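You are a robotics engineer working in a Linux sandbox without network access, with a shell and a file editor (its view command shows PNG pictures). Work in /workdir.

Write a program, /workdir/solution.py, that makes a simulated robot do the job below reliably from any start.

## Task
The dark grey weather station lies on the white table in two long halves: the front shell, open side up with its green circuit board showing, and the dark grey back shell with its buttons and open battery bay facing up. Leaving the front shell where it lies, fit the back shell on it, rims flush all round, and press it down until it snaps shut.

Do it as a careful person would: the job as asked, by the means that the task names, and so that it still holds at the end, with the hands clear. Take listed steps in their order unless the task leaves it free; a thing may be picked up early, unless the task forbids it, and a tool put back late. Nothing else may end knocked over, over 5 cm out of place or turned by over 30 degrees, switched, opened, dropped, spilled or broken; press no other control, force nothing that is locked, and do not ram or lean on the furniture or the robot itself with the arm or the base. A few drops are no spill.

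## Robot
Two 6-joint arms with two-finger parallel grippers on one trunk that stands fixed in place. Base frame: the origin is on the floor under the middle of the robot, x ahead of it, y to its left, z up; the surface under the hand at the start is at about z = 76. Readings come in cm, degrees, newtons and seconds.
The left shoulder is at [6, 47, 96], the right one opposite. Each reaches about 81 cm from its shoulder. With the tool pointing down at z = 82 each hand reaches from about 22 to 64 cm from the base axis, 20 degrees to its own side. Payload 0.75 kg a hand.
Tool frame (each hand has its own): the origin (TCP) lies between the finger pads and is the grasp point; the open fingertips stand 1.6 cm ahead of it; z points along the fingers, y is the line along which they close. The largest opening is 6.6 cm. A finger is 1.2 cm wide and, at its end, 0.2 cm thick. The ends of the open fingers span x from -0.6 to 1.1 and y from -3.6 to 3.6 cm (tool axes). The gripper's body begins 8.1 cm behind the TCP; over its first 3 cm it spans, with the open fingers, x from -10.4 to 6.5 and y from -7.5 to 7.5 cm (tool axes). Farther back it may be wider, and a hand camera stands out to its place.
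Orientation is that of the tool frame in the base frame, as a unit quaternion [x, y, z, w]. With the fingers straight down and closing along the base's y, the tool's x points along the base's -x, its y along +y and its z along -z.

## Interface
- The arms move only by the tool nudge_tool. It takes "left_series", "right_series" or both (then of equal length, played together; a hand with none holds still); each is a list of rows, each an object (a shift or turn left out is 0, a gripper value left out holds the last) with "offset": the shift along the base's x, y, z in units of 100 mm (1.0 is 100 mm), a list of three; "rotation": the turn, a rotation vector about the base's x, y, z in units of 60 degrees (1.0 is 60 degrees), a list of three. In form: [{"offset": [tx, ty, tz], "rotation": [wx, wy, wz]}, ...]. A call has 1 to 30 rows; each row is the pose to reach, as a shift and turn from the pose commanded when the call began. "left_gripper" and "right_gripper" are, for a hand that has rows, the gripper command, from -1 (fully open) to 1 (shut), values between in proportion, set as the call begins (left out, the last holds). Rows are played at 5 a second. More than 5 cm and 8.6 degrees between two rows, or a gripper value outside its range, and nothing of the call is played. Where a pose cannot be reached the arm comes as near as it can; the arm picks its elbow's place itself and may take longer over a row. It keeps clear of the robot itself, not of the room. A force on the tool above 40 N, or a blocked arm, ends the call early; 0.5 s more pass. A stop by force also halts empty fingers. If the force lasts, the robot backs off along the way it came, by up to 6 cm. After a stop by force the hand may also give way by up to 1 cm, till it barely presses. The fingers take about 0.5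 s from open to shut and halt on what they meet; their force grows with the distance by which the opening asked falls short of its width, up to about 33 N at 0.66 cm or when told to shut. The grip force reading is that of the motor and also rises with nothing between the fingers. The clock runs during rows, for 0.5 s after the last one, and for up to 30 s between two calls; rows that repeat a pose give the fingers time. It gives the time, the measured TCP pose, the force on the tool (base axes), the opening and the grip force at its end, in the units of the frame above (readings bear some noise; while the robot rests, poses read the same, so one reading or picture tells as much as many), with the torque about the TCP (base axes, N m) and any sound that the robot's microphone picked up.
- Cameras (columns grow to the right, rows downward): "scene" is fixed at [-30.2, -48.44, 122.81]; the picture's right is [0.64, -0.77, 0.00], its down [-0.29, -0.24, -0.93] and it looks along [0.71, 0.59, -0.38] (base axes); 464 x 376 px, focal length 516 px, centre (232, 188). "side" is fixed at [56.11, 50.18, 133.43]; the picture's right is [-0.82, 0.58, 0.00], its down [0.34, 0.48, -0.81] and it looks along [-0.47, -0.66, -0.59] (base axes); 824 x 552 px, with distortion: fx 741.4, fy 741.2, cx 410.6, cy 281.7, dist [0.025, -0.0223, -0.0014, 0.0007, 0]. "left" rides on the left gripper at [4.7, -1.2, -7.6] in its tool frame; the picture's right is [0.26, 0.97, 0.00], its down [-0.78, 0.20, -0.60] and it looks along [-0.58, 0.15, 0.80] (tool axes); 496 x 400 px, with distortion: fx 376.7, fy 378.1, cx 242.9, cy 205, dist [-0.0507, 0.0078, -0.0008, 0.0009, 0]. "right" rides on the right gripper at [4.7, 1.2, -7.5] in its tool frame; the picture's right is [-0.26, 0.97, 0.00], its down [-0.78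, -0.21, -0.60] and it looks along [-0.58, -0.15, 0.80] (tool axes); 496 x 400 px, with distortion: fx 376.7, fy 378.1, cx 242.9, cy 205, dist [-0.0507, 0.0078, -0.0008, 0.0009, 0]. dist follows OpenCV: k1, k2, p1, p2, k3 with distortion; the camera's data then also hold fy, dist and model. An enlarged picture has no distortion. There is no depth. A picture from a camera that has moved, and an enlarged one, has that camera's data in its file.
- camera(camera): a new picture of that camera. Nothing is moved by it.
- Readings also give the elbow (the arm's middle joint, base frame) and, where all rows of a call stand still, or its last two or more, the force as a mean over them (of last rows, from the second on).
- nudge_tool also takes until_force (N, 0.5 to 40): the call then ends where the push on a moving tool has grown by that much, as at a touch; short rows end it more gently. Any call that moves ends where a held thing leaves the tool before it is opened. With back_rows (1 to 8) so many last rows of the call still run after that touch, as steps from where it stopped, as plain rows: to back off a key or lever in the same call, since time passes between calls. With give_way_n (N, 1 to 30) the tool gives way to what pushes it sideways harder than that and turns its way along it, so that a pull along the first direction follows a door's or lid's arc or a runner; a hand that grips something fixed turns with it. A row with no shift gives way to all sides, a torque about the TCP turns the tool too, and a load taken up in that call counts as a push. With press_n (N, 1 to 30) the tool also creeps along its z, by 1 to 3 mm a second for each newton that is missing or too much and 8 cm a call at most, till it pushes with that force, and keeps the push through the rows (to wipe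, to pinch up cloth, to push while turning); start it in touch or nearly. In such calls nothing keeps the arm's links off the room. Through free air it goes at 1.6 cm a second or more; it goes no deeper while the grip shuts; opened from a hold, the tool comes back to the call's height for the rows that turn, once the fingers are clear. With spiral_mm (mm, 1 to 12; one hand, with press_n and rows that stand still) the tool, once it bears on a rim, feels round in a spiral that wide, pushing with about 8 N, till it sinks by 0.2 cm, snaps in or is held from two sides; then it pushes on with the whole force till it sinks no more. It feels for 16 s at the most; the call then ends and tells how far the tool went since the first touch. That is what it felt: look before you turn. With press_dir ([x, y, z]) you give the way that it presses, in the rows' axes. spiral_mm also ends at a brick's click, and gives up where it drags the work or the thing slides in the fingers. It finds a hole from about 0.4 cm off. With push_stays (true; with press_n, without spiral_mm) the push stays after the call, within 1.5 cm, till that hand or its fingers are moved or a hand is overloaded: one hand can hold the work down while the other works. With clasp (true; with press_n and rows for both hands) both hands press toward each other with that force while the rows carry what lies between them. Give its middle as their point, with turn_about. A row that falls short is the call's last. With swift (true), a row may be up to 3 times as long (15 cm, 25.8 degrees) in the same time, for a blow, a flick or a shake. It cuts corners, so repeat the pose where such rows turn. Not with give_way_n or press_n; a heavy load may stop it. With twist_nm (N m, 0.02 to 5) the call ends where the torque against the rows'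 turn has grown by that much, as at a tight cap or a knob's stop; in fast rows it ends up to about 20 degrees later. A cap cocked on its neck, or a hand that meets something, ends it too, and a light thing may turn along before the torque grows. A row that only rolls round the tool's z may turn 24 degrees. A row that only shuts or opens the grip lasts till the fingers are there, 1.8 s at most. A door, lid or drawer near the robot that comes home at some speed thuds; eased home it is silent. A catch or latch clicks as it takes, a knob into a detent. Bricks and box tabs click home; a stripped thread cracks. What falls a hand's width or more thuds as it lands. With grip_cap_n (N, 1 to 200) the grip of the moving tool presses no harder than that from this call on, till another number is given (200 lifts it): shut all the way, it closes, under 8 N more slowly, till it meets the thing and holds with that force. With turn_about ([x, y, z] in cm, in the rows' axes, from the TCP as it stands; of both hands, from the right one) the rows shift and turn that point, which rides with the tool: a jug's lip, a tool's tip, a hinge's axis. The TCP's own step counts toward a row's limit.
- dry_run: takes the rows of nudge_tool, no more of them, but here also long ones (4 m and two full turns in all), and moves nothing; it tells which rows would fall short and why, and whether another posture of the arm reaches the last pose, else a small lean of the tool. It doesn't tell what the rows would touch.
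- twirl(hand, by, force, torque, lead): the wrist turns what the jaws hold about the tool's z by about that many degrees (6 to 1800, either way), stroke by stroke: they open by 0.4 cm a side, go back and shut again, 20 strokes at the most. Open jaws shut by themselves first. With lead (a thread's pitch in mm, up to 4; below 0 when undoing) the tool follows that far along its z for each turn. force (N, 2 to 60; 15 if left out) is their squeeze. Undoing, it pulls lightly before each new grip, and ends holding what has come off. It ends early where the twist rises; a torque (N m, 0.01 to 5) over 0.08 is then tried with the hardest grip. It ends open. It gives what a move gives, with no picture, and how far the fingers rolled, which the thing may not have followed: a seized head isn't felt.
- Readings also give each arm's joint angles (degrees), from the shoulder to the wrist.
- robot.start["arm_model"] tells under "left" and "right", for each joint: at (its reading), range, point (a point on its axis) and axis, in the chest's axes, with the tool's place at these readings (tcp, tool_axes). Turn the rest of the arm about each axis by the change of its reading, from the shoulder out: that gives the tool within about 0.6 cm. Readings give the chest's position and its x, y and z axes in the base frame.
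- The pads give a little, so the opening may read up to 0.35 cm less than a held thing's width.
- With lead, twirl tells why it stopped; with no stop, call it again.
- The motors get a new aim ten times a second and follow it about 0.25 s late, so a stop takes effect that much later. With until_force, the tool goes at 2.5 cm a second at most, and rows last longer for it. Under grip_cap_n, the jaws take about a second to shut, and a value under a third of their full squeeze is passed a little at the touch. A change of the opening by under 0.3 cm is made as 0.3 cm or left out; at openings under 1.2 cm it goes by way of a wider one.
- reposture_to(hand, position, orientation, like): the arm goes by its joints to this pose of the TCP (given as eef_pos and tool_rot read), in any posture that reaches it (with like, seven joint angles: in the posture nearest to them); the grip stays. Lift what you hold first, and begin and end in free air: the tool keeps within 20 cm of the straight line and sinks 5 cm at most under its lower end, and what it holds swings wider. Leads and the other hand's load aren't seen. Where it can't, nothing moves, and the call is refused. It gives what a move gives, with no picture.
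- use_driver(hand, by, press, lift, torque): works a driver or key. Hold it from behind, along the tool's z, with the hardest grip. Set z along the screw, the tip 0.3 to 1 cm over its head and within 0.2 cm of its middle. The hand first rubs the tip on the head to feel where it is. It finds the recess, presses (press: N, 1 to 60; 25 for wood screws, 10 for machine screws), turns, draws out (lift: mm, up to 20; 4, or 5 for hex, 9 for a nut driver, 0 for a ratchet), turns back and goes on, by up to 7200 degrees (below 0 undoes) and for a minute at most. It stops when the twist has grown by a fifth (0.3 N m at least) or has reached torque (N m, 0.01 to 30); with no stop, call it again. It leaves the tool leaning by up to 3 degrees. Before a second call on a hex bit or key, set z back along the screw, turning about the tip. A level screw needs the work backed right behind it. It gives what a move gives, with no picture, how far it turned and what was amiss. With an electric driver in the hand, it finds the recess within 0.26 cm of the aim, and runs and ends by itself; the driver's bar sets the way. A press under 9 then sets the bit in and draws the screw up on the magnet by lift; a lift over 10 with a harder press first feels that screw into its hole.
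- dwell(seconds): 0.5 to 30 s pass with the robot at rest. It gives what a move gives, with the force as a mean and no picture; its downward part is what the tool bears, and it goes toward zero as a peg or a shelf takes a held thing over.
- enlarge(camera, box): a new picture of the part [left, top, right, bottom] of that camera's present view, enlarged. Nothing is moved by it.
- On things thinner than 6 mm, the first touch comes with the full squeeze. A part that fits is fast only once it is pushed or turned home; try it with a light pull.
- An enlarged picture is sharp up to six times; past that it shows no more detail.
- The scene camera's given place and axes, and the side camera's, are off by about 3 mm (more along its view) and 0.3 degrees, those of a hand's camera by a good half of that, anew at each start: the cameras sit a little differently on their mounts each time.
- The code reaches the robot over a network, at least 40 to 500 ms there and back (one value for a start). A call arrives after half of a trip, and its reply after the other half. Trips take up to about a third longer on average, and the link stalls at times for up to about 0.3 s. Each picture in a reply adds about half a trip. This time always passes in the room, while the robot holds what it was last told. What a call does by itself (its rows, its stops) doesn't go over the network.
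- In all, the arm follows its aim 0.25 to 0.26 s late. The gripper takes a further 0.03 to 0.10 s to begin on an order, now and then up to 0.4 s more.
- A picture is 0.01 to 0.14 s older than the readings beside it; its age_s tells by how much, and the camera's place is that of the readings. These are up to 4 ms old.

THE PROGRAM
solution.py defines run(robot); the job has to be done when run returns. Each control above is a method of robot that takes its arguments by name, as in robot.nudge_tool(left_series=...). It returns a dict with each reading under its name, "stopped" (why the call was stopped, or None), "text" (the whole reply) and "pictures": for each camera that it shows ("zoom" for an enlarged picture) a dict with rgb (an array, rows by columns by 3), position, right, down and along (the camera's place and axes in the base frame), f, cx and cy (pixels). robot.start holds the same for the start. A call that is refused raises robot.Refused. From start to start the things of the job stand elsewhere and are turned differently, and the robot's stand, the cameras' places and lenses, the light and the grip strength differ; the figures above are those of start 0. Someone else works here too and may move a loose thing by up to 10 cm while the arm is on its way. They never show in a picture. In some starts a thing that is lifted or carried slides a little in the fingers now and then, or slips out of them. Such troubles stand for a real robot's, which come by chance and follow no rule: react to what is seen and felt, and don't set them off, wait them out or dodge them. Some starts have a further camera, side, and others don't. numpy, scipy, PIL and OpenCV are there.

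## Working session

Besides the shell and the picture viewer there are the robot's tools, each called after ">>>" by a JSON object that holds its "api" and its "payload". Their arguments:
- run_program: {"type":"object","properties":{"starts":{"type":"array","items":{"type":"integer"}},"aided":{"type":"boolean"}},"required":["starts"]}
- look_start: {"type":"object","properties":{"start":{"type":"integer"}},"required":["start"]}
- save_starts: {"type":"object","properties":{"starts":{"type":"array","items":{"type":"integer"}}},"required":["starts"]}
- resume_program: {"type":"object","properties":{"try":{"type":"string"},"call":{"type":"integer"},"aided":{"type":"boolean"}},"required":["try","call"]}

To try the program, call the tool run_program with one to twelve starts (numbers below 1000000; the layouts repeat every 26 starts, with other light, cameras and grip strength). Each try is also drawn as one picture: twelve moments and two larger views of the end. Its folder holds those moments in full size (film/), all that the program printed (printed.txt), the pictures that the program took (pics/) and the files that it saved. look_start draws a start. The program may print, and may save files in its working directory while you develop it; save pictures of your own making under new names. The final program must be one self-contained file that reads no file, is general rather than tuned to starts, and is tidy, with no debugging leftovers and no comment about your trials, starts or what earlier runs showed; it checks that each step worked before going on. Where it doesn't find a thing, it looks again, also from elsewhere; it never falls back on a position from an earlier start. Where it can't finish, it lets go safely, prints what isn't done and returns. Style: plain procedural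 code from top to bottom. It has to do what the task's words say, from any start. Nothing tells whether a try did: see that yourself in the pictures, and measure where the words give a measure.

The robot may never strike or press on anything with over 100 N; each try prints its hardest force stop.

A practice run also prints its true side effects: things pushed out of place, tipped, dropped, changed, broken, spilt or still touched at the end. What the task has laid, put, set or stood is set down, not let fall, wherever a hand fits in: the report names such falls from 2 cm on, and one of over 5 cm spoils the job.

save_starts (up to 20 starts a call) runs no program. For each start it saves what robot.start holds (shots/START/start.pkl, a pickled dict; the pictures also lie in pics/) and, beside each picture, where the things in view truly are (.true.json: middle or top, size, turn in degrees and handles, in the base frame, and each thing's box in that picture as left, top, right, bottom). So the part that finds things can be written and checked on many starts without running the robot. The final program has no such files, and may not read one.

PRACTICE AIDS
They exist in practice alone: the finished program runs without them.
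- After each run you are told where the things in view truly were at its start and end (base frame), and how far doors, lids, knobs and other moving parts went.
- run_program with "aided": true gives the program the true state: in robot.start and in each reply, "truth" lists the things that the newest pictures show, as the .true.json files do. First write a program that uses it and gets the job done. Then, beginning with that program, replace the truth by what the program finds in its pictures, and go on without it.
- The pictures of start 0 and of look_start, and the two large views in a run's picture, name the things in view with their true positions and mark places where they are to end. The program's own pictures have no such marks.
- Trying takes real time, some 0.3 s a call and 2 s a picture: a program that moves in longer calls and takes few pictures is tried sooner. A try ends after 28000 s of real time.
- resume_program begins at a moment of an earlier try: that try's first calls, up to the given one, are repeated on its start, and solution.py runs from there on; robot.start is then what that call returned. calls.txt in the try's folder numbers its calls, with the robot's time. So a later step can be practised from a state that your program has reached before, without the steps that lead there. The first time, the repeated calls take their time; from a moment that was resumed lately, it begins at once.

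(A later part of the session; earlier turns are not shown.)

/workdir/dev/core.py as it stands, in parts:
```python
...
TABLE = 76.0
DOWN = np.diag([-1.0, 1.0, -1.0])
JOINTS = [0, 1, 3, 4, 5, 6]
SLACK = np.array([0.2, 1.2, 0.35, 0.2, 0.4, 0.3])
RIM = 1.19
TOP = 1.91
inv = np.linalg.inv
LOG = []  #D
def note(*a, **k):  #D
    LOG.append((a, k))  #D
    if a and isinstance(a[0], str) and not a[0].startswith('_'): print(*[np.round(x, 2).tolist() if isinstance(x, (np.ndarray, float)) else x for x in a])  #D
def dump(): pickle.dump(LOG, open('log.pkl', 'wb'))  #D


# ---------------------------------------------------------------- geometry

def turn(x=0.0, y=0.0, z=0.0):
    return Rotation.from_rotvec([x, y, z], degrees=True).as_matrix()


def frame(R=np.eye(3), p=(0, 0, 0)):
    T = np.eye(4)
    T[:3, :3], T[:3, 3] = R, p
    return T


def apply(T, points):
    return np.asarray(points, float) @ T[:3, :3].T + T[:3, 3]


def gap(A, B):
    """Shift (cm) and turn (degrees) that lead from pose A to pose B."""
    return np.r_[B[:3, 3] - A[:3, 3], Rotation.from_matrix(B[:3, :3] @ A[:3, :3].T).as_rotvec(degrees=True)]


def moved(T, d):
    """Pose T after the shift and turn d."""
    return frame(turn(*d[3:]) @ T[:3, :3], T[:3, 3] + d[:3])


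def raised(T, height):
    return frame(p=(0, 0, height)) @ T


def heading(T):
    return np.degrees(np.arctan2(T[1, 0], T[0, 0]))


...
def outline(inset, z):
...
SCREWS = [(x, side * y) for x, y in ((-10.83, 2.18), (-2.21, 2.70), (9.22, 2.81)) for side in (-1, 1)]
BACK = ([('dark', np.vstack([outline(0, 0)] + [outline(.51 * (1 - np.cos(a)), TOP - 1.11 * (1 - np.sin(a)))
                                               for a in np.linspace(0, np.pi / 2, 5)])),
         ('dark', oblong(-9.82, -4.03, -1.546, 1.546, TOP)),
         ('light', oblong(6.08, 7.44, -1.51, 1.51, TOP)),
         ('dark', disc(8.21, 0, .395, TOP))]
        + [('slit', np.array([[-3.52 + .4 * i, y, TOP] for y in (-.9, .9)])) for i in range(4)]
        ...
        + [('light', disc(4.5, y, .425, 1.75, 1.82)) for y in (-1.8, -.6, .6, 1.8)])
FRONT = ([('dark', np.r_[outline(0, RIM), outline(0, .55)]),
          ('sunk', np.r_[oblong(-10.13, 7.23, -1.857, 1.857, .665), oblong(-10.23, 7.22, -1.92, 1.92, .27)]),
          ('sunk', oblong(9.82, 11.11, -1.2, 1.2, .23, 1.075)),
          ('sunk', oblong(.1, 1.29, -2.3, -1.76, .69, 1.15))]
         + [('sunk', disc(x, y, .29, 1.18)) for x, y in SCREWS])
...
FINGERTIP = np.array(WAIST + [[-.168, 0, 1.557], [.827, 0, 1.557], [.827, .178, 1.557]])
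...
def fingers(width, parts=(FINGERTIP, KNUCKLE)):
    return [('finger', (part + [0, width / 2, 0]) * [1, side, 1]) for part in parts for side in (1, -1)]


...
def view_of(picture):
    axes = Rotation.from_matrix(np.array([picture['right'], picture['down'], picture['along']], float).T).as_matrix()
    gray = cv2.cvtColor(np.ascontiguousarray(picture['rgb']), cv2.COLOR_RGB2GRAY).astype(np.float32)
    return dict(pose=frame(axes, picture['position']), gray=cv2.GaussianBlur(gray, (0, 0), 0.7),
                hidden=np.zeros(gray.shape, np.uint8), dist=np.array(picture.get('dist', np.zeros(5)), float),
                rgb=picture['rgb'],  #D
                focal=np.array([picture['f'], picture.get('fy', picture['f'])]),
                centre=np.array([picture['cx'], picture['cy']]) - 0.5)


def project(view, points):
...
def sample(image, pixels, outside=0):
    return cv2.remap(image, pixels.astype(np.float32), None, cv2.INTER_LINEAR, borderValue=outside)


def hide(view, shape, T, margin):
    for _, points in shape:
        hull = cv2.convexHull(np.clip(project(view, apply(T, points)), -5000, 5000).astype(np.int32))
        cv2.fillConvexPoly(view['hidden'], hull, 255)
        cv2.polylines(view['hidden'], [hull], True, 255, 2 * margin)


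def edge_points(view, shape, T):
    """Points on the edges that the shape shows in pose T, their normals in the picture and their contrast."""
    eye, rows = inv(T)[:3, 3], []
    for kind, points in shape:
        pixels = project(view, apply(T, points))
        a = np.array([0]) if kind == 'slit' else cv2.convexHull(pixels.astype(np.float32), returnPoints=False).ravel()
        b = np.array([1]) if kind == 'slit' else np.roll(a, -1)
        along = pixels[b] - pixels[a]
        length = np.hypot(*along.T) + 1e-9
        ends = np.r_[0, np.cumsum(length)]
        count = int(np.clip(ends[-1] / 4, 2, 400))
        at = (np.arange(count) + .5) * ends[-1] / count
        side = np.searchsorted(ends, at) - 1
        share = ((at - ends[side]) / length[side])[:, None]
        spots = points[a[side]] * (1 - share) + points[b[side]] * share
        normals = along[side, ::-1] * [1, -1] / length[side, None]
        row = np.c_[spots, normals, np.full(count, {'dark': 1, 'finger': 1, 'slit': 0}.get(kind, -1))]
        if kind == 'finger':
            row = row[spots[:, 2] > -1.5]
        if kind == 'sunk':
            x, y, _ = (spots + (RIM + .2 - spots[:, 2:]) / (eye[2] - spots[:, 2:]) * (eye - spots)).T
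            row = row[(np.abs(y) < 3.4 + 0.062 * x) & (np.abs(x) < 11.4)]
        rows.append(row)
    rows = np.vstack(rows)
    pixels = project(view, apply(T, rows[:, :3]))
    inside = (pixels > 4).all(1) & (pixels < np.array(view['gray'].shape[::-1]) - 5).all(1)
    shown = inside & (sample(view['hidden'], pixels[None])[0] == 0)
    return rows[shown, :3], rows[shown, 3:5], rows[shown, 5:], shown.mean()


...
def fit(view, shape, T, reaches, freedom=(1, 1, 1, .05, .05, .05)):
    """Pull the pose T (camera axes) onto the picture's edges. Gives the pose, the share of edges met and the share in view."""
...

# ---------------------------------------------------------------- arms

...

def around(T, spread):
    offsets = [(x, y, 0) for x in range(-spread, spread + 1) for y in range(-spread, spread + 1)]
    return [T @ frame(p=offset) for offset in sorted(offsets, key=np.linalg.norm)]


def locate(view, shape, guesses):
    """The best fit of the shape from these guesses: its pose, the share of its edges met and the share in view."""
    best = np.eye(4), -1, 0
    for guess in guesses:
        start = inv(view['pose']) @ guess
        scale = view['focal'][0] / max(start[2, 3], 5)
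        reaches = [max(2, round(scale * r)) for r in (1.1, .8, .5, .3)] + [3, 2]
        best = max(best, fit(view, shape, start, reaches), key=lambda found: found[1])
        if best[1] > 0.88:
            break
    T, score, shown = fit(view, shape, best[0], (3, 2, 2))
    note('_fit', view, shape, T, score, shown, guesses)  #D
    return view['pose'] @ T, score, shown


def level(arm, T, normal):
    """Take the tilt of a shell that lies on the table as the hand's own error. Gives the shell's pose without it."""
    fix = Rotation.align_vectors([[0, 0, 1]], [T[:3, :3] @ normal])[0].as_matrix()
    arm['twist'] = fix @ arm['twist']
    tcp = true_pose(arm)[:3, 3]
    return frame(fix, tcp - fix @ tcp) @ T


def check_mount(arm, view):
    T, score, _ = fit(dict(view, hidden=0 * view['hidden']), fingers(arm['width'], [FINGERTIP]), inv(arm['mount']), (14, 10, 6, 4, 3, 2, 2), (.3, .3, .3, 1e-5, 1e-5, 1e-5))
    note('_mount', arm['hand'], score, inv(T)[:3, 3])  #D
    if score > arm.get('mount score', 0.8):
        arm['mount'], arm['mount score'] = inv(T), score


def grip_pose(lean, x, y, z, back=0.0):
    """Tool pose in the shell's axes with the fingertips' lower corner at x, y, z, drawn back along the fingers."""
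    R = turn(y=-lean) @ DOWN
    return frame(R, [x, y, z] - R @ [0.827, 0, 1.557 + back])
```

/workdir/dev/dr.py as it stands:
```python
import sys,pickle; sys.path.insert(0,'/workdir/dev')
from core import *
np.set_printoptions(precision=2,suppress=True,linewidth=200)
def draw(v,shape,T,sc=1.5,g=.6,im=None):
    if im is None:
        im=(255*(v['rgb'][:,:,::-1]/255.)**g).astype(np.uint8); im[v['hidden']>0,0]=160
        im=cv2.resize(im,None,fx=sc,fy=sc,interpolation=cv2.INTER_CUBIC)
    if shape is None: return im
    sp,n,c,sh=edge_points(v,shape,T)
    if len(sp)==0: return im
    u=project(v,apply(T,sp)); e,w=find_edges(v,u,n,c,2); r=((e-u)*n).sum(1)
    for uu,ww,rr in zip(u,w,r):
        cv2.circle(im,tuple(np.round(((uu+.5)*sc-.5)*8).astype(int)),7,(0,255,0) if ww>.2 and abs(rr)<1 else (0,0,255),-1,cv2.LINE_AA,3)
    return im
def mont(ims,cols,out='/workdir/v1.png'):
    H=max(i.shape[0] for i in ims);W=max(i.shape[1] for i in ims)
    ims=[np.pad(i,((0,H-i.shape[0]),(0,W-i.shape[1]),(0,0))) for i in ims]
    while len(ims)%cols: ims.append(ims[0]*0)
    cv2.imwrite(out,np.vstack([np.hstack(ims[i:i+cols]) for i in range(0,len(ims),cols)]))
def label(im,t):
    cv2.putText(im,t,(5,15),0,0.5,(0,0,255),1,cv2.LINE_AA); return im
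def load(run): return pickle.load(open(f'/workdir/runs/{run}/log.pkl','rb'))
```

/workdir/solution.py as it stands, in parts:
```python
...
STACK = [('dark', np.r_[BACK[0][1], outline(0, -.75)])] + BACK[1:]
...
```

```bash
cd /workdir/dev; cp core.py core_old.py; python - <<'E'
s=open('core.py').read()
head=s[:s.index('# ---------------------------------------------------------------- arms')]
head=head.replace('''RIM = 1.19
TOP = 1.91
''','''DETOUR = np.array([0.9, -3.4, -1.5, 1.3, 1.5, 1.3])
RIM = 1.19
SEAT = 1.30
TOP = 1.91
''')
head=head.replace('''def dump(): pickle.dump(LOG, open('log.pkl', 'wb'))  #D
''','''def dump(): pickle.dump(LOG, open('log.pkl', 'wb'))  #D


class Setback(Exception):
    """A step did not work."""
''')
head=head.replace("BACK = ([('dark', np.vstack([outline(0, 0)] + [outline(.51 * (1 - np.cos(a)), TOP - 1.11 * (1 - np.sin(a)))\n                                               for a","BACK = ([('outline', np.vstack([outline(0, 0)] + [outline(.51 * (1 - np.cos(a)), TOP - 1.11 * (1 - np.sin(a)))\n                                                  for a")
head=head.replace("FRONT = ([('dark',","STACK = [('outline', np.r_[BACK[0][1], outline(0, -.75)])] + BACK[1:]\nFRONT = ([('outline',")
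head=head.replace("hidden=np.zeros(gray.shape, np.uint8), dist=","hidden=np.zeros(gray.shape, np.uint8), dark=np.zeros(gray.shape, np.uint8),\n                dist=")
head=head.replace('''def hide(view, shape, T, margin):
    for _, points in shape:
        hull = cv2.convexHull(np.clip(project(view, apply(T, points)), -5000, 5000).astype(np.int32))
        cv2.fillConvexPoly(view['hidden'], hull, 255)
        cv2.polylines(view['hidden'], [hull], True, 255, 2 * margin)
''','''def mark(view, layer, shape, T, margin):
    """Mark where a shape in pose T hides things ('hidden') or is a dark ground that shows no outline ('dark')."""
    for _, points in shape:
        pixels = project(view, apply(inv(view['pose']) @ T, points))
        hull = cv2.convexHull(np.clip(pixels, -5000, 5000).astype(np.int32))
        cv2.fillConvexPoly(view[layer], hull, 255)
        cv2.polylines(view[layer], [hull], True, 255, 2 * margin)
''')
head=head.replace("{'dark': 1, 'finger': 1, 'slit': 0}.get(kind, -1))]","{'light': -1, 'sunk': -1, 'slit': 0}.get(kind, 1))]\n        if kind == 'outline':\n            row = row[sample(view['dark'], project(view, apply(T, spots))[None])[0] == 0]")
head=head.replace("shown = inside & (sample(view['hidden'], pixels[None])[0] == 0)","shown = inside & (sample(view['hidden'], pixels[None])[0] == 0)")
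open('vision.py','w').write(head+'''def around(T, spread):
    offsets = [(x, y, 0) for x in range(-spread, spread + 1) for y in range(-spread, spread + 1)]
    return [T @ frame(p=offset) for offset in sorted(offsets, key=np.linalg.norm)]


def locate(view, shape, guesses):
    """The best fit of the shape from these guesses: its pose, the share of its edges met and the share in view."""
    best = inv(view['pose']) @ guesses[0], 0, 0
    for guess in guesses:
        start = inv(view['pose']) @ guess
        scale = view['focal'][0] / max(start[2, 3], 5)
        found = fit(view, shape, start, [max(2, round(scale * r)) for r in (1.1, .8, .5, .3)] + [3, 2])
        if found[1] > best[1] and found[2] > 0.2:
            best = found
        if best[1] > 0.9:
            break
    T, score, shown = fit(view, shape, best[0], (3, 2, 2))
    note('_fit', view, shape, T, score, shown, guesses)  #D
    return view['pose'] @ T, score, shown


def dark_patches(view, height):
    """Poses at this height in which a shell's outline covers a dark patch with light table around it."""
    x, y = np.mgrid[10:80:.5, -60:60:.5]
    points = apply(inv(view['pose']), np.dstack([x, y, np.full(x.shape, height + 1)]))
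    pixels = project(view, points)
    gray = sample(view['gray'], pixels, np.nan)
    gray[(points[..., 2] < 3) | (sample(view['hidden'], pixels) > 0)] = np.nan
    if np.isfinite(gray).sum() < 500:
        return []
    dark = np.nan_to_num(np.clip(3 - 5 * gray / np.nanpercentile(gray, 90), -1, 1)).astype(np.float32)
    angles, merit, poses = range(0, 360, 6), [], []
    for angle in angles:
        corners = np.round(apply(frame(turn(z=angle)), outline(0, 0))[:, 1::-1] * 2 + 32).astype(np.int32)
        inside = cv2.fillConvexPoly(np.zeros((65, 65), np.float32), corners, 1)
        ring = cv2.dilate(inside, np.ones((11, 11))) - cv2.dilate(inside, np.ones((3, 3)))
        merit.append(cv2.filter2D(dark, -1, inside / inside.sum() - ring / ring.sum(), borderType=cv2.BORDER_CONSTANT))
    merit = np.array(merit)
    for _ in range(3):
        k, i, j = np.unravel_index(merit.argmax(), merit.shape)
        if merit[k, i, j] > 0.6:
            poses += [frame(turn(z=angles[k] + flip), [x[i, j], y[i, j], height]) for flip in (0, 180)]
        merit[:, np.hypot(x - x[i, j], y - y[i, j]) < 8] = 0
    return poses


def search(view, shapes, height=TABLE):
    """The pose of the shell wherever it lies in the picture, or None."""
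    best, best_score = None, 0.76
    for guess in dark_patches(view, height):
        for shape in shapes:
            T, score, shown = locate(view, shape, around(guess, 1))
            if score > best_score and shown > 0.35 and abs(T[2, 3] - height) < 4.5 and T[2, 2] > 0.95:
                best, best_score = T, score
    return best


''')
E
cat > arms.py <<'E'
# ---------------------------------------------------------------- moving the arms

def reading(reply, hand):
    return frame(Rotation.from_quat(reply[hand + '_tool_rot']).as_matrix(), reply[hand + '_eef_pos'])


def new_arm(robot, hand):
    start, model = robot.start, robot.start['arm_model'][hand]
    chest = frame(np.array(start['chest axes']).T, start['chest position'])
    axes = np.array(model['axis'])[JOINTS] @ chest[:3, :3].T
    view = view_of(start['pictures'][hand])
    mount = inv(reading(start, hand)) @ view['pose']
    arm = dict(robot=robot, hand=hand, side=1 if hand == 'left' else -1,
               at=np.array(model['at'])[JOINTS], range=np.array(model['range'])[JOINTS],
               points=apply(chest, np.array(model['point'])[JOINTS]), axes=axes / np.linalg.norm(axes, axis=1)[:, None],
               tool=chest @ frame(Rotation.from_matrix(np.array(model['tool_axes']).T).as_matrix(), model['tcp']),
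               aim=reading(start, hand), twist=np.eye(3), shift=np.zeros(3), lag=np.array([-SLACK, SLACK]) / 2,
               mount=mount, given_mount=mount, mount_score=0.8, sounds='', hold=None)
    take_readings(arm, start)
    check_mount(arm, view)
    return arm


def take_readings(arm, reply):
    hand = arm['hand']
    arm.update(read=reading(reply, hand), joints=np.array(reply[hand + '_joint angles'])[JOINTS],
               width=reply[hand + '_grip_width'], sounds=arm['sounds'] + str(reply.get('heard') or ''))


def forward(arm, joints):
    """Tool pose at these joint angles, and its change per degree of each joint."""
    T, points, axes = np.eye(4), [], []
    for point, axis, angle in zip(arm['points'], arm['axes'], joints - arm['at']):
        points.append(apply(T, point))
        axes.append(T[:3, :3] @ axis)
        R = turn(*axis * angle)
        T = T @ frame(R, point - R @ point)
    T = T @ arm['tool']
    return T, np.r_[np.radians(np.cross(axes, T[:3, 3] - np.array(points))).T, np.array(axes).T]


def solve(arm, T, near=None):
    """Joint angles for the tool pose T."""
    joints = arm['joints'] if near is None else near
    for _ in range(60):
        pose, J = forward(arm, joints)
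        error = gap(pose, T)
        if np.abs(error).max() < 1e-3:
            return joints
        d = np.linalg.solve(J.T @ J + 1e-4 * np.eye(6), J.T @ error)
        joints = np.clip(joints + d * min(1, 15 / np.abs(d).max()), *arm['range'].T)
    raise Setback(f"a pose is out of the {arm['hand']} arm's reach")


def elbow_bend(arm, T):
    """How far the elbow is bent in the tool pose T; 0 if that is out of reach."""
    try:
        return solve(arm, as_read(arm, T))[2]
    except Setback:
        return 0


def true_pose(arm):
    return frame(arm['twist'] @ arm['read'][:3, :3], arm['read'][:3, 3] + arm['shift'])


def as_read(arm, T):
    return frame(arm['twist'].T @ T[:3, :3], T[:3, 3] - arm['shift'])


def play(arm, poses, opening=None, **options):
    """Command these poses as rows, with the fingers that far open (cm)."""
    hand = arm['hand']
    if opening is not None:
        options[hand + '_gripper'] = 1 - opening / 3.3
    for first in range(0, len(poses), 30):
        part = poses[first:first + 30]
        rows = [dict(offset=(d[:3] / 10).tolist(), rotation=(d[3:] / 60).tolist())
                for d in (gap(arm['aim'], T) for T in part)]
        reply = arm['robot'].nudge_tool(**{hand + '_series': rows}, **options)
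        take_readings(arm, reply)
        arm['aim'] = arm['read'].copy() if reply['stopped'] else part[-1]
        note('_play', hand, part, opening, {k: v for k, v in reply.items() if k != 'pictures'})  #D
        if reply.get('heard'): note('heard', hand, reply['heard'])  #D
        if reply['stopped']:
            raise Setback(reply['stopped'])
    if arm['hold'] is not None and arm['width'] < 1:
        raise Setback('the back shell has slipped out of the fingers')


def glide(arm, T, pace=2.0, opening=None):
    """Bring the hand straight to T. Each joint's aim leads by the lag that it last showed in that direction."""
    d = gap(arm['read'], as_read(arm, T))
    count = int(np.ceil(max(np.linalg.norm(d[:3]) / pace, np.linalg.norm(d[3:]) / (2.2 * pace), 3)))
    path = [solve(arm, arm['read'])]
    for i in range(1, count + 1):
        path.append(solve(arm, moved(arm['read'], d * i / count), path[-1]))
    lead, aims = solve(arm, arm['aim']) - path[0], []
    for before, after in zip(path, path[1:]):
        way = np.sign(after - before) * (np.abs(after - before) > 0.06 / count)
        lead = np.where(way == 0, lead, np.where(way > 0, arm['lag'][1], arm['lag'][0]))
        aims += [after + lead] if aims else [before + lead, after + lead]
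    play(arm, in_steps(arm['aim'], [forward(arm, joints)[0] for joints in aims + aims[-1:]]), opening)
    side = (way > 0).astype(int)
    surprise = (aims[-1] - solve(arm, arm['read']) - arm['lag'][side, range(6)]) * (way != 0)
    arm['lag'] += surprise * np.where(side == np.array([[0], [1]]), 0.7, 0.4)
    note('_glide', arm['hand'], d, arm['lag'].copy(), gap(true_pose(arm), T))  #D


def in_steps(start, poses, pace=3.5):
    """These poses, with more in between where a step would be too long."""
    steps = []
    for before, after in zip([start] + poses, poses):
        d = gap(before, after)
        count = int(np.ceil(max(np.linalg.norm(d[:3]) / pace, np.linalg.norm(d[3:]) / (2.2 * pace), 1)))
        steps += [moved(before, d * i / count) for i in range(1, count + 1)]
    return steps


def ease_in(arm, aim):
    """Come to these joint aims slowly from above, each joint always from the same side, so that its lag repeats."""
    shares = [.5, 1, 1, *np.linspace(.9, 0, 10), 0]
    play(arm, in_steps(arm['aim'], [forward(arm, aim + share * DETOUR)[0] for share in shares]))


def set_fingers(arm, opening):
    play(arm, [arm['aim']] * 5, opening)


def grip_pose(lean, x, y, z, back=0.0):
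    """Tool pose leaning back from the x axis, with the fingertips' lower corner at x, y, z, drawn back by back."""
    R = turn(y=-lean) @ DOWN
    return frame(R, [x, y, z] - R @ [0.827, 0, 1.557 + back])


# ---------------------------------------------------------------- looking with the hands

def check_mount(arm, view):
    """Take the camera's place on the hand from where the fingertips show."""
    T, score, _ = fit(view, fingers(arm['width'], [FINGERTIP]), inv(arm['mount']), (14, 10, 6, 4, 3, 2, 2),
                      freedom=(.3, .3, .3, 1e-5, 1e-5, 1e-5))
    note('_mount', arm['hand'], score, inv(T)[:3, 3])  #D
    if score > arm['mount_score']:
        arm['mount'], arm['mount_score'] = inv(T), score


def look(arm):
    view = view_of(arm['robot'].camera(camera=arm['hand'])['pictures'][arm['hand']])
    hand = view['pose'] @ inv(arm['given_mount'])
    arm['read'][:3, :3], arm['shift'] = hand[:3, :3], hand[:3, 3] - arm['read'][:3, 3]
    if arm['width'] > 6.4 and arm['read'][2, 3] > TABLE + 9 and arm['mount_score'] < 0.9:
        check_mount(arm, view)
    view['pose'] = true_pose(arm) @ arm['mount']
    mark(view, 'hidden', fingers(arm['width']), true_pose(arm), 5)
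    return view


def level(arm, T):
    """Take the tilt of a shell that lies flat as the hand's own error. Gives the shell's pose without it."""
    fix = Rotation.align_vectors([[0, 0, 1]], [T[:3, 2]])[0].as_matrix()
    arm['twist'] = fix @ arm['twist']
    tcp = true_pose(arm)[:3, 3]
    return frame(fix, tcp - fix @ tcp) @ T


def seek(arm, shapes, name):
    """Search for a shell with the fixed cameras, then with the hand's camera from several places."""
    robot = arm['robot']
    for camera in sorted(set(robot.start['pictures']) - {'left', 'right'}):
        T = search(view_of(robot.camera(camera=camera)['pictures'][camera]), shapes)
        if T is not None:
            return T
    for x, y in ((38, 18), (38, 32), (50, 22), (38, 4), (30, 18)):
        glide(arm, frame(turn(y=15) @ DOWN, [x, y * arm['side'], TABLE + 27]), 2.5, opening=6.6)
        T = search(look(arm), shapes)
        if T is not None:
            return T
    raise Setback(f'the {name} shell is nowhere to be seen')


def face(arm, shapes, name, T, offset):
    """Take the hand to a viewpoint at this offset from a shell expected at T. Gives the pose that it sees there."""
    for _ in range(5):
        T = upright(seek(arm, shapes, name) if T is None else T)
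        glide(arm, T @ offset, 2.5, opening=6.6)
        view = look(arm)
        seen, score, shown = max((locate(view, shape, around(T, 2)) for shape in shapes), key=lambda found: found[1])
        T = seen if score > 0.72 and shown > 0.5 else search(view, shapes)
        note('face', name, score, shown, T is not None and gap(offset, inv(T) @ true_pose(arm)))  #D
        if T is not None:
            T = level(arm, T)
            miss = gap(offset, inv(T) @ true_pose(arm))
            if np.linalg.norm(miss[:3]) < 2.5 and abs(miss[5]) < 6:
                return T
    raise Setback(f'the {name} shell cannot be made out from near by')


def approach(arm, shapes, T, offset, tolerance=(9, 9, 9), spread=1, **options):
    """Bring the hand to this offset from a shell at T, by sight and within tolerance. Gives the shell's pose."""
    for _ in range(6):
        glide(arm, T @ offset, **{'pace': 1.0, **options})
        view = look(arm)
        seen, score, _ = max((locate(view, shape, around(T, spread)) for shape in shapes), key=lambda found: found[1])
        note('_near', score, gap(T, seen))  #D
        if score < 0.5 or np.linalg.norm(gap(T, seen)[:3]) > 1.5 + 1.5 * spread:
            raise Setback('the shell is no longer where it was')
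        T = level(arm, seen)
        miss = np.abs(gap(offset, inv(T) @ true_pose(arm))[:3])
        if (miss < tolerance).all():
            break
    note(' near', _, score, gap(offset, inv(T) @ true_pose(arm)))  #D
    if (miss > 2 * np.array(tolerance)).any():
        raise Setback('the hand does not come to its place')
    return T


E
cat > main.py <<'E'
# ---------------------------------------------------------------- the job

WATCH = frame(turn(z=180) @ DOWN, [15.7, 0, 20])
ENDS = [[-11.7, 0, 0], [11.7, 0, 0]]


def choose_grip(left, back, front):
    """A pinch of the battery bay's side wall with which the arm reaches both shells, not stretched if possible."""
    grips = [grip_pose(lean, -6.3, 2.38 * side, 0.55)
             for side, lean in ((1, 25), (1, 33), (-1, 25), (-1, 33), (1, 42), (-1, 42), (-1, 48))]
    bends = [min(elbow_bend(left, back @ grip), elbow_bend(left, raised(front, RIM) @ grip), 45) for grip in grips]
    note('bends', np.round(bends))  #D
    if max(bends) < 15:
        raise Setback("the shells are out of the left arm's reach")
    return grips[int(np.argmax(bends))]


def pick_up(left, back, front):
    """Pinch the back shell by the wall of its battery bay and lift it. Gives the pose in which it lay."""
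    shapes = [BACK, STACK]
    back = face(left, shapes, 'back', back, grip_pose(15, -14, 0, 0, 11))
    grip = choose_grip(left, back, front)
    back = approach(left, shapes, back, raised(grip, 4.5))
    back = approach(left, shapes, back, raised(grip, 2.2), (.4, .25, .5), opening=3.4)
    back = approach(left, shapes, back, grip, (.35, .3, .2))
    set_fingers(left, 0)
    if not 1.2 < left['width'] < 2.2:
        raise Setback('the fingers have missed the wall of the battery bay')
    left['hold'] = inv(true_pose(left)) @ back
    glide(left, raised(true_pose(left), 2.5), 0.6)
    feel_hold(left)
    return back


def feel_hold(left):
    """See with the hand's own camera how the shell hangs in the fingers."""
    T, pivot = true_pose(left) @ left['hold'], np.array([-6.5, 0, 0.8])
    drooped = [T @ frame(turn(y=angle), pivot - turn(y=angle) @ pivot) for angle in (0, 3, 6, 9, 13)]
    seen, score, _ = locate(look(left), BACK, drooped)
    note('hold', left['width'], score, gap(np.eye(4), inv(T) @ seen))  #D
    if score < 0.5 or np.linalg.norm(gap(T, seen)[3:]) > 10:
        raise Setback('the back shell hangs badly in the fingers')
    left['hold'] = inv(true_pose(left)) @ seen


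def see_held(left, right, front, expected, spread):
    """The held shell's pose in the front shell's axes as the right hand sees it, and that picture."""
    view = look(right)
    mark(view, 'hidden', fingers(left['width']), front @ expected @ inv(left['hold']), 4)
    mark(view, 'dark', FRONT[:1], front, 3)
    seen, score, shown = locate(view, BACK, around(front @ expected, spread))
    if score < 0.7 and spread > 1:
        found = search(view, [BACK], (front @ expected)[2, 3])
        seen, score = (seen, score) if found is None else (found, 1)
    note('_held', score, shown, gap(expected, inv(front) @ seen))  #D
    if score < 0.6:
        raise Setback('the held shell cannot be made out')
    return inv(front) @ seen, view


def hand_for(left, now, goal):
    """The left hand's pose that takes the held shell from now to goal, both in the front shell's axes."""
    return true_pose(left) @ left['hold'] @ inv(now) @ goal @ inv(left['hold'])


def carry(left, right, back, front):
    """Carry the shell low over the front shell, checking both on the way. Gives the front's pose and the shell's on it."""
    now = inv(front) @ true_pose(left) @ left['hold']
    height = max(now[2, 3], 3.8)
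    for x in (-24, -14):
        goal = frame(turn(y=-2), (x, 0, height))
        for _ in range(4):
            glide(left, hand_for(left, now, goal), 1.5)
            feel_hold(left)
            now, view = see_held(left, right, front, goal, 3 if x < -20 else 1)
            held = front @ now
            mark(view, 'hidden', BACK[:1], held, 6)
            seen, score, shown = locate(view, FRONT, around(front, 2))
            note('leg', x, gap(goal, now), 'front', score, shown, gap(front, seen))  #D
            front = seen if score > 0.7 and np.linalg.norm(gap(front, seen)[:3]) < 2.5 else face(right, [FRONT], 'front', None, WATCH)
            now = inv(front) @ held
            if np.linalg.norm(gap(goal, now)[:3]) < 3:
                break
        else:
            raise Setback('the back shell cannot be brought up to the front shell')
        height = 3.8
    goal = frame(turn(y=-1), (0, 0, RIM + 2))
    glide(left, hand_for(left, now, goal), 1.0)
    return front, see_held(left, right, front, goal, 1)[0]


def lay_on(left, right, front, now):
    """Line the shell up just above the front shell's rim, lower it and let go."""
    lags, expected_lag = [], left['lag'][(DETOUR < 0).astype(int), range(6)]
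    for count in range(16):
        goal = frame(p=(0.03, 0, RIM + (1.4 if count == 0 else 0.75)))
        aim = solve(left, as_read(left, hand_for(left, now, goal))) + (np.mean(lags[-4:], 0) if lags else expected_lag)
        ease_in(left, aim)
        lags.append(aim - solve(left, left['read']))
        now = see_held(left, right, front, goal, 1)[0]
        miss = np.abs(apply(now, ENDS) - apply(goal, ENDS))
        note('_cycle', count, gap(goal, now), miss)  #D
        if count > 0 and miss[:, :2].max() < 0.04 + 0.006 * count and miss[:, 2].max() < 0.25:
            break
    note('lined', count, gap(goal, now))  #D
    if miss.max() > 0.4:
        raise Setback('the shells cannot be lined up')
    drop = SEAT - 0.05 - apply(now, ENDS)[:, 2].mean()
    way = solve(left, as_read(left, hand_for(left, now, raised(now, drop)))) - solve(left, left['read'])
    play(left, [forward(left, aim + share * way)[0] for share in [*np.linspace(.1, 1, 10), 1]])
    note('down', gap(frame(p=(0, 0, SEAT)), see_held(left, right, front, raised(now, drop), 0)[0]))  #D
    withdraw(left)


def withdraw(left):
    """Open the fingers, rise and go aside."""
    left['hold'] = None
    if left['width'] < 3:
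        set_fingers(left, 3.4)
    glide(left, raised(true_pose(left), 4), 0.8)
    T = true_pose(left)
    glide(left, frame(T[:3, :3], [T[0, 3], max(T[1, 3], 30), TABLE + 18]), 2.5, opening=6.6)


def nudge(right, stack, x, y, direction):
    """Push both shells' walls at x, y with the upright edges of the open fingers until they are flush there."""
    wall = frame(turn(z=direction), [x, y, -SEAT])
    apart, beside, past = (wall @ grip_pose(20.5, gap_ - 0.94, 0, z) for gap_, z in ((-1.5, 5.5), (-.8, .5), (.2, .5)))
    if min(elbow_bend(right, stack @ offset) for offset in (apart, past)) < 15:
        return stack
    stack = approach(right, [STACK], stack, apart, spread=2, pace=2.5)
    stack = before = approach(right, [STACK], stack, beside, (.35, .35, .25))
    for _ in range(3):
        stack = approach(right, [STACK], stack, past, spread=0, pace=0.15)
        pushed = (inv(before @ wall) @ stack @ wall)[0, 3]
        note('pushed', direction, pushed)  #D
        if pushed > 0.1:
            break
    glide(right, stack @ beside, 0.5)
    glide(right, stack @ apart, 1.5)
    return face(right, [STACK], 'back', stack, raised(WATCH, -SEAT))


def press(right, stack, force):
    """Press on the middle of the back shell, clear of its buttons."""
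    touch = stack @ frame(turn(z=180) @ DOWN, [0.4, 0, TOP + 1.56])
    glide(right, raised(touch, 3), 2.0, opening=0)
    glide(right, raised(touch, 0.3), 0.8)
    outward = touch[:2, 3] - right['points'][0, :2]
    way = np.r_[-0.2 * outward / np.linalg.norm(outward), -1]
    before = right['aim']
    for newtons in range(12, force + 1, 6):
        play(right, [right['aim']] * 12, press_n=newtons, press_dir=(way / np.linalg.norm(way)).tolist())
        note('_press', newtons, gap(touch, true_pose(right))[:3])  #D
        if 'snap' in right['sounds']:
            break
    note('press', newtons, gap(touch, true_pose(right))[:3])  #D
    play(right, in_steps(right['aim'], [moved(right['aim'], np.r_[-8 * way, 0, 0, 0])], 1.0))
    note('_up', gap(before, right['aim']), gap(touch, true_pose(right)))  #D


def shut(right, front):
    """Bring the rims flush and press until the snap is heard. Gives the back shell's pose."""
    stack = face(right, [STACK], 'back', raised(front, SEAT), raised(WATCH, -SEAT))
    for side in (1, -1):
        pass
    return stack


def job(robot):
    left, right = new_arm(robot, 'left'), new_arm(robot, 'right')
    front = face(right, [FRONT], 'front', None, WATCH)
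    back = pick_up(left, None, front)
    front, now = carry(left, right, back, front)
    lay_on(left, right, front, now)
    view = look(right); mark(view, 'dark', FRONT[:1], front, 3)
    stack, score, _ = locate(view, BACK, around(raised(front, SEAT), 1))
    rel = inv(front) @ stack
    note('laid', score, gap(frame(p=(0, 0, SEAT)), rel), apply(rel, ENDS)[:, 1])
    robot.enlarge(camera='right', box=[150, 40, 400, 241])
    stack = face(right, [STACK], 'back', stack, raised(WATCH, -SEAT))
    for turn_ in range(3):
        press(right, stack, 24)
        stack = face(right, [STACK], 'back', stack, raised(WATCH, -SEAT))
        if 'snap' in right['sounds']:
            return print('DONE', turn_)
        side = (np.sign(rel[1, 3]) or 1) * (-1) ** turn_
        stack = nudge(right, stack, 11.2, 0, 180)
        stack = nudge(right, stack, 0, 3.58 * side, -86.6 * side)


def run(robot):
    try: job(robot)
    finally: dump()
E
python - <<'E'
s=open('/workdir/dev/vision.py').read()
s=s.replace('''def heading(T):
    return np.degrees(np.arctan2(T[1, 0], T[0, 0]))
''','''def upright(T):
    return frame(turn(z=np.degrees(np.arctan2(T[1, 0], T[0, 0]))), T[:3, 3])
''')
open('/workdir/dev/vision.py','w').write(s)
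E
cat > build.sh <<'E'
#!/bin/sh
cd /workdir/dev; cat vision.py arms.py main.py > core.py
if [ "$1" = final ]; then grep -v '#D$' core.py > ../solution.py; else cp core.py ../solution.py; fi
python -c "import ast;ast.parse(open('/workdir/solution.py').read())"; python -m pyflakes ../solution.py 2>/dev/null; wc -l ../solution.py
E
chmod +x build.sh; ./build.sh
```

```text
675 ../solution.py
```

>>> {"api": "run_program", "payload": {"starts": [0,9,11]}}

```text
start 0: the program ran to its end; ended at 89 s after 47 calls; force stops 0; side effects: none; picture: runs/024_start0/film.png
truly, at the start (base frame, cm): grey station front shell middle [33.2, -14.9, 76.7], turned -92.0 degrees; grey station alarm button middle [33.2, 10.5, 77.8], slid to -0.0 (shut 0.0, open 0.1); grey station hour button middle [34.4, 10.5, 77.8], slid to -0.0 (shut 0.0, open 0.1); grey station unit button middle [35.6, 10.5, 77.8], slid to -0.0 (shut 0.0, open 0.1); grey station channel button middle [36.8, 10.5, 77.7], slid to -0.0 (shut 0.0, open 0.1); grey station talk button middle [32.8, -26.7, 76.8], slid to -0.0 (shut 0.0, open 0.1); grey station back shell middle [35.0, 15.0, 77.0], turned -90.0 degrees; grey station second battery slot spring middle [34.3, 19.4, 77.0], slid to -0.0 (shut 0.0, open 0.2); grey station first battery slot spring middle [35.8, 24.3, 77.0], slid to -0.0 (shut 0.0, open 0.2); circuit brush middle [48.8, -35.3, 76.9], turned 86.0 degrees; plastic pry tool middle [48.8, 0.9, 76.3], turned -94.0 degrees; cross-head screwdriver middle [53.0, 14.5, 76.9], turned -70.0 degrees; stand cord middle [56.6, -40.8, 76.5]; sensor channel switch middle [62.4, 27.4, 78.9], slid to 0.0 (shut 0.0, open 1.6); sensor send button middle [65.2, 24.1, 78.7],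 slid to -0.0 (shut 0.0, open 0.1); weather station stand middle [67.8, 7.4, 78.9], turned -134.0 degrees
truly, at the end (base frame, cm): grey station front shell middle [33.4, -15.0, 76.7], turned -92.0 degrees; grey station talk button middle [33.0, -26.8, 76.7], slid to -0.0 (shut 0.0, open 0.1); grey station hour button middle [32.6, -19.5, 78.9], slid to -0.0 (shut 0.0, open 0.1); grey station unit button middle [33.8, -19.5, 78.9], slid to -0.0 (shut 0.0, open 0.1); grey station alarm button middle [31.4, -19.4, 78.9], slid to -0.0 (shut 0.0, open 0.1); grey station channel button middle [35.0, -19.6, 78.9], slid to -0.0 (shut 0.0, open 0.1); grey station back shell middle [33.4, -15.0, 78.2], turned -92.0 degrees; circuit brush middle [48.8, -35.3, 76.9], turned 86.0 degrees; grey station second battery slot spring middle [32.8, -10.5, 78.1], slid to -0.0 (shut 0.0, open 0.2); cross-head screwdriver middle [53.0, 14.5, 76.9], turned -70.0 degrees; battery tester middle [52.0, 46.5, 77.1], turned -96.0 degrees; grey station first battery slot spring middle [34.4, -5.7, 78.1], slid to -0.0 (shut 0.0, open 0.2); stand cord middle [56.6, -40.8, 76.5]; sensor cover middle [63.0, 32.1, 78.6], turned -82.0 degrees; outdoor sensor middle [63.5, 28.5, 77.3], turned -82.0 degrees; plastic pry tool middle [48.8, 0.9, 76.3], turned -94.0 degrees
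truly, parts that move: grey station alarm button slides from 0 (shut) to 1 (open) mm: -0 at the start, -0 to -0 on the way, -0 at the end; grey station hour button slides from 0 (shut) to 1 (open) mm: -0 at the start, -0 to -0 on the way, -0 at the end; grey station unit button slides from 0 (shut) to 1 (open) mm: -0 at the start, -0 to -0 on the way, -0 at the end; grey station channel button slides from 0 (shut) to 1 (open) mm: -0 at the start, -0 to -0 on the way, -0 at the end; grey station talk button slides from 0 (shut) to 1 (open) mm: -0 at the start, -0 to -0 on the way, -0 at the end; grey station second battery slot spring slides from 0 (shut) to 2 (open) mm: -0 at the start, -0 to -0 on the way, -0 at the end; grey station first battery slot spring slides from 0 (shut) to 2 (open) mm: -0 at the start, -0 to -0 on the way, -0 at the end; sensor channel switch slides from 0 (shut) to 16 (open) mm: 0 at the start, 0 to 0 on the way, 0 at the end
face front 0.85 1.0 [-0.59, -0.49, 0.86, -2.91, 5.31, -3.63]
face back 0.98 1.0 [-0.28, 0.03, 1.13, -0.99, -1.57, 3.48]
bends [45, 45, 45, 45, 45, 45, 45]
 near 0.58 0.96 [-0.17, -0.57, 0.12, -0.91, 0.03, 0.19]
 near 0.39 0.95 [0.01, -0.17, 0.02, -0.68, 0.23, -0.4]
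 near 0.42 0.9 [-0.12, -0.08, -0.06, 0.07, 0.13, -0.25]
hold 1.63 0.95 [-0.01, -0.04, 0.02, 0.1, -0.3, -0.45]
hold 1.63 0.96 [0.03, -0.01, -0.02, -0.16, -0.03, -0.03]
leg -24 [0.37, -0.85, -0.21, -0.84, -0.18, 7.48] front 0.91 1.0 [-0.04, -0.52, 0.79, -1.32, -0.71, -0.13]
hold 1.61 0.87 [-0.11, -0.09, -0.3, -0.51, 3.13, -0.67]
leg -14 [0.36, -1.3, -0.09, -1.47, 2.5, -0.94] front 0.93 0.73 [0.01, 0.02, -0.16, -0.79, -0.54, -0.1]
lined 3 [-0.06, -0.02, -0.08, 0.25, -0.02, 0.09]
down [-0.1, 0.09, -0.09, 0.12, 0.17, 0.17]
laid 0.98 [-0.06, 0.08, -0.51, -0.91, 2.21, 0.22] [0.04, 0.13]
face back 0.91 1.0 [-0.13, -0.08, -0.27, -1.39, -0.19, -0.12]
heard right snap
press 18 [0.19, 0.49, -0.09]
face back 0.96 1.0 [0.8, -0.36, -1.49, -0.6, -0.69, 0.03]
DONE 0

start 9: the program ran to its end; ended at 80 s after 50 calls; force stops 0; side effects: none; picture: runs/024_start9/film.png
truly, at the start (base frame, cm): grey station front shell middle [35.6, -12.8, 76.7], turned -90.0 degrees; grey station first battery slot spring middle [35.8, 29.3, 77.0], slid to -0.0 (shut 0.0, open 0.2); cross-head screwdriver middle [53.0, 19.5, 76.9], turned -70.0 degrees; grey station second battery slot spring middle [34.3, 24.4, 77.0], slid to -0.0 (shut 0.0, open 0.2); grey station back shell middle [35.0, 20.0, 77.0], turned -90.0 degrees; grey station channel button middle [36.8, 15.5, 77.7], slid to -0.0 (shut 0.0, open 0.1); grey station unit button middle [35.6, 15.5, 77.8], slid to -0.0 (shut 0.0, open 0.1); grey station hour button middle [34.4, 15.5, 77.8], slid to -0.0 (shut 0.0, open 0.1); grey station alarm button middle [33.2, 15.5, 77.8], slid to -0.0 (shut 0.0, open 0.1); sensor channel switch middle [62.4, 32.4, 78.9], slid to 0.0 (shut 0.0, open 1.6); circuit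 brush middle [48.8, -30.3, 76.9], turned 86.0 degrees; plastic pry tool middle [48.8, 5.9, 76.3], turned -94.0 degrees; sensor send button middle [65.2, 29.1, 78.7], slid to -0.0 (shut 0.0, open 0.1); outdoor sensor middle [63.5, 33.5, 77.3], turned -82.0 degrees; sensor cover middle [63.0, 37.1, 78.6], turned -82.0 degrees; tester button middle [50.4, 48.4, 78.4], slid to -0.0 (shut 0.0, open 0.1)
truly, at the end (base frame, cm): grey station front shell middle [35.8, -12.9, 76.7], turned -90.0 degrees; grey station talk button middle [35.7, -24.8, 76.7], slid to -0.0 (shut 0.0, open 0.1); grey station hour button middle [35.1, -17.4, 78.9], slid to -0.0 (shut 0.0, open 0.1); grey station unit button middle [36.3, -17.4, 78.9], slid to -0.0 (shut 0.0, open 0.1); grey station alarm button middle [33.9, -17.4, 78.9], slid to -0.0 (shut 0.0, open 0.1); grey station channel button middle [37.5, -17.4, 78.9], slid to -0.0 (shut 0.0, open 0.1); circuit brush middle [48.8, -30.3, 76.9], turned 86.0 degrees; grey station back shell middle [35.8, -12.9, 78.2], turned -90.0 degrees; cross-head screwdriver middle [53.0, 19.5, 76.9], turned -70.0 degrees; grey station second battery slot spring middle [35.0, -8.5, 78.1], slid to -0.0 (shut 0.0, open 0.2); stand cord middle [56.6, -35.8, 76.5]; grey station first battery slot spring middle [36.6, -3.6, 78.1], slid to -0.0 (shut 0.0, open 0.2); sensor cover middle [63.0, 37.1, 78.6], turned -82.0 degrees; battery tester middle [52.0, 51.5, 77.1], turned -96.0 degrees; outdoor sensor middle [63.5, 33.5, 77.3], turned -82.0 degrees; plastic pry tool middle [48.8, 5.9, 76.3], turned -94.0 degrees
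truly, parts that move: grey station first battery slot spring slides from 0 (shut) to 2 (open) mm: -0 at the start, -0 to -0 on the way, -0 at the end; grey station second battery slot spring slides from 0 (shut) to 2 (open) mm: -0 at the start, -0 to -0 on the way, -0 at the end; grey station channel button slides from 0 (shut) to 1 (open) mm: -0 at the start, -0 to -0 on the way, -0 at the end; grey station unit button slides from 0 (shut) to 1 (open) mm: -0 at the start, -0 to -0 on the way, -0 at the end; grey station hour button slides from 0 (shut) to 1 (open) mm: -0 at the start, -0 to -0 on the way, -0 at the end; grey station alarm button slides from 0 (shut) to 1 (open) mm: -0 at the start, -0 to -0 on the way, -0 at the end; sensor channel switch slides from 0 (shut) to 16 (open) mm: 0 at the start, 0 to 0 on the way, 0 at the end; sensor send button slides from 0 (shut) to 1 (open) mm: -0 at the start, -0 to -0 on the way, -0 at the end
face front 0.83 1.0 [0.82, 0.37, -0.07, -1.04, -3.63, 0.75]
face back 0.97 1.0 [0.2, 0.0, 0.31, -0.97, -3.0, 0.89]
bends [45, 45, 45, 45, 45, 45, 45]
 near 0.58 0.96 [-0.27, -0.06, 0.04, -0.7, 0.35, 0.17]
 near 0.38 0.92 [-0.22, 0.01, 0.04, -0.19, -0.01, 0.1]
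 near 0.45 0.9 [-0.28, -0.02, 0.03, 0.15, 0.0, 0.36]
hold 1.63 0.91 [-0.01, -0.09, 0.03, 0.12, -0.09, -0.23]
hold 1.63 0.93 [-0.01, 0.02, 0.04, 0.04, 0.01, -0.03]
leg -24 [-0.77, 0.38, 0.36, -2.06, -0.37, -0.16] front 0.85 1.0 [-0.03, -0.59, 0.87, -1.33, -0.03, -0.09]
hold 1.63 0.91 [-0.0, -0.04, -0.03, -0.04, -0.05, -0.14]
leg -14 [0.03, -0.5, -0.16, -0.36, 0.27, -0.65] front 0.92 0.76 [0.01, 0.01, -0.15, -0.95, -0.33, -0.06]
lined 4 [0.04, -0.05, -0.07, 0.02, -0.06, 0.03]
down [-0.11, -0.03, 0.07, 0.31, 0.15, -0.17]
laid 0.98 [-0.1, -0.08, -0.56, -0.49, 2.22, -0.06] [-0.07, -0.09]
face back 0.9 1.0 [-0.01, 0.03, -0.2, -0.81, -0.3, 0.24]
heard right snap
press 18 [0.42, 0.47, -0.03]
face back 0.95 1.0 [0.72, -0.62, -1.65, -0.97, -0.84, 0.71]
DONE 0

start 11: the program crashed; ended at 24 s after 12 calls; force stops 0; side effects: none; picture: runs/024_start11/film.png
truly, at the start (base frame, cm): grey station front shell middle [41.1, -19.0, 76.7], turned -100.0 degrees; grey station alarm button middle [38.2, 5.5, 77.8], slid to -0.0 (shut 0.0, open 0.1); grey station second battery slot spring middle [39.3, 14.4, 77.0], slid to -0.0 (shut 0.0, open 0.2); grey station back shell middle [40.0, 10.0, 77.0], turned -90.0 degrees; grey station hour button middle [39.4, 5.5, 77.8], slid to -0.0 (shut 0.0, open 0.1); grey station unit button middle [40.6, 5.5, 77.8], slid to -0.0 (shut 0.0, open 0.1); grey station talk button middle [39.0, -30.7, 76.8], slid to -0.0 (shut 0.0, open 0.1); grey station channel button middle [41.8, 5.5, 77.7], slid to -0.0 (shut 0.0, open 0.1); grey station first battery slot spring middle [40.8, 19.3, 77.0], slid to -0.0 (shut 0.0, open 0.2); circuit brush middle [53.8, -40.3, 76.9], turned 86.0 degrees; cross-head screwdriver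 middle [58.0, 9.5, 76.9], turned -70.0 degrees; plastic pry tool middle [53.8, -4.1, 76.3], turned -94.0 degrees; stand cord middle [61.5, -45.8, 76.5]; tester button middle [55.4, 38.4, 78.4], slid to -0.0 (shut 0.0, open 0.1); sensor channel switch middle [67.4, 22.4, 78.9], slid to 0.0 (shut 0.0, open 1.6); screw tray middle [72.0, -43.5, 76.8], turned -95.0 degrees
truly, at the end (base frame, cm): grey station front shell middle [41.1, -19.0, 76.7], turned -100.0 degrees; grey station second battery slot spring middle [39.3, 14.4, 77.0], slid to -0.0 (shut 0.0, open 0.2); grey station first battery slot spring middle [40.8, 19.3, 77.0], slid to -0.0 (shut 0.0, open 0.2); grey station back shell middle [40.0, 10.0, 77.0], turned -90.0 degrees; grey station alarm button middle [38.2, 5.5, 77.8], slid to -0.0 (shut 0.0, open 0.1); grey station hour button middle [39.4, 5.5, 77.8], slid to -0.0 (shut 0.0, open 0.1); grey station unit button middle [40.6, 5.5, 77.8], slid to -0.0 (shut 0.0, open 0.1); grey station channel button middle [41.8, 5.5, 77.7], slid to -0.0 (shut 0.0, open 0.1); grey station talk button middle [39.0, -30.7, 76.8], slid to -0.0 (shut 0.0, open 0.1); cross-head screwdriver middle [58.0, 9.5, 76.9], turned -70.0 degrees; circuit brush middle [53.8, -40.3, 76.9], turned 86.0 degrees; plastic pry tool middle [53.8, -4.1, 76.3], turned -94.0 degrees; tester button middle [55.4, 38.4, 78.4], slid to -0.0 (shut 0.0, open 0.1); battery tester middle [57.0, 41.5, 77.1], turned -96.0 degrees; outdoor sensor middle [68.5, 23.5, 77.3], turned -82.0 degrees; sensor cover middle [68.0, 27.1, 78.6], turned -82.0 degrees
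truly, parts that move: grey station alarm button slides from 0 (shut) to 1 (open) mm: -0 at the start, -0 to -0 on the way, -0 at the end; grey station second battery slot spring slides from 0 (shut) to 2 (open) mm: -0 at the start, -0 to -0 on the way, -0 at the end; grey station hour button slides from 0 (shut) to 1 (open) mm: -0 at the start, -0 to -0 on the way, -0 at the end; grey station unit button slides from 0 (shut) to 1 (open) mm: -0 at the start, -0 to -0 on the way, -0 at the end; grey station talk button slides from 0 (shut) to 1 (open) mm: -0 at the start, -0 to -0 on the way, -0 at the end; grey station channel button slides from 0 (shut) to 1 (open) mm: -0 at the start, -0 to -0 on the way, -0 at the end; grey station first battery slot spring slides from 0 (shut) to 2 (open) mm: -0 at the start, -0 to -0 on the way, -0 at the end; tester button slides from 0 (shut) to 1 (open) mm: -0 at the start, -0 to -0 on the way, -0 at the end
face front 0.83 1.0 [-0.23, -0.69, -0.2, -1.01, 1.83, -0.25]
face back 0.98 1.0 [-0.46, -0.9, 0.47, -0.81, -0.26, 1.61]
bends [0.0, 0.0, 0.0, 0.0, 0.0, 37.0, 45.0]
 near 0.61 0.78 [-0.48, -0.65, -0.32, -2.51, 1.12, -0.82]
 near 0.53 0.8 [-0.3, -0.13, -0.16, -0.85, 0.82, -0.98]
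Traceback (most recent call last):
  File "solution.py", line 674, in run
    try: job(robot)
         ~~~^^^^^^^
  File "solution.py", line 654, in job
    back = pick_up(left, None, front)
  File "solution.py", line 506, in pick_up
    back = approach(left, shapes, back, grip, (.35, .3, .2))
  File "solution.py", line 471, in approach
    raise Setback('the shell is no longer where it was')
<run_path>.Setback: the shell is no longer where it was
```

```bash
cd /workdir/dev; cat > lf.py <<'E'
from dr import *
log=load(sys.argv[1]); F=[a for a,k in log if a[0]=='_fit']
def nm(s): return 'front' if len(s)==len(FRONT) else ('back' if len(s[0][1])==len(BACK[0][1]) else 'stack')
print(' '.join(f'{i}:{nm(a[2])[0]}{a[4]:.2f}' for i,a in enumerate(F)))
E
python lf.py 024_start0; python lf.py 024_start11
```

```text
0:f0.42 1:f0.54 2:f0.50 3:f0.53 4:f0.93 5:f0.50 6:f0.85 7:b0.42 8:s0.37 9:b0.52 10:s0.48 11:b0.46 12:s0.48 13:b0.87 14:s0.72 15:b0.62 16:s0.55 17:b0.45 18:s0.53 19:b0.98 20:s0.91 21:b0.96 22:s0.96 23:b0.95 24:s0.95 25:b0.90 26:s0.90 27:b0.95 28:b0.96 29:b0.81 30:f0.91 31:b0.87 32:b0.87 33:f0.93 34:b0.96 35:b0.98 36:b0.99 37:b0.98 38:b0.98 39:b0.98 40:b0.98 41:s0.91 42:s0.96
0:f0.93 1:f0.55 2:f0.55 3:f0.55 4:f0.42 5:f0.49 6:f0.83 7:b0.64 8:s0.62 9:b0.55 10:s0.49 11:b0.54 12:s0.53 13:b0.99 14:s0.95 15:b0.23 16:s0.57 17:b0.41 18:s0.56 19:b0.98 20:s0.93 21:b0.78 22:s0.73 23:b0.80 24:s0.68 25:b0.45 26:s0.48
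```

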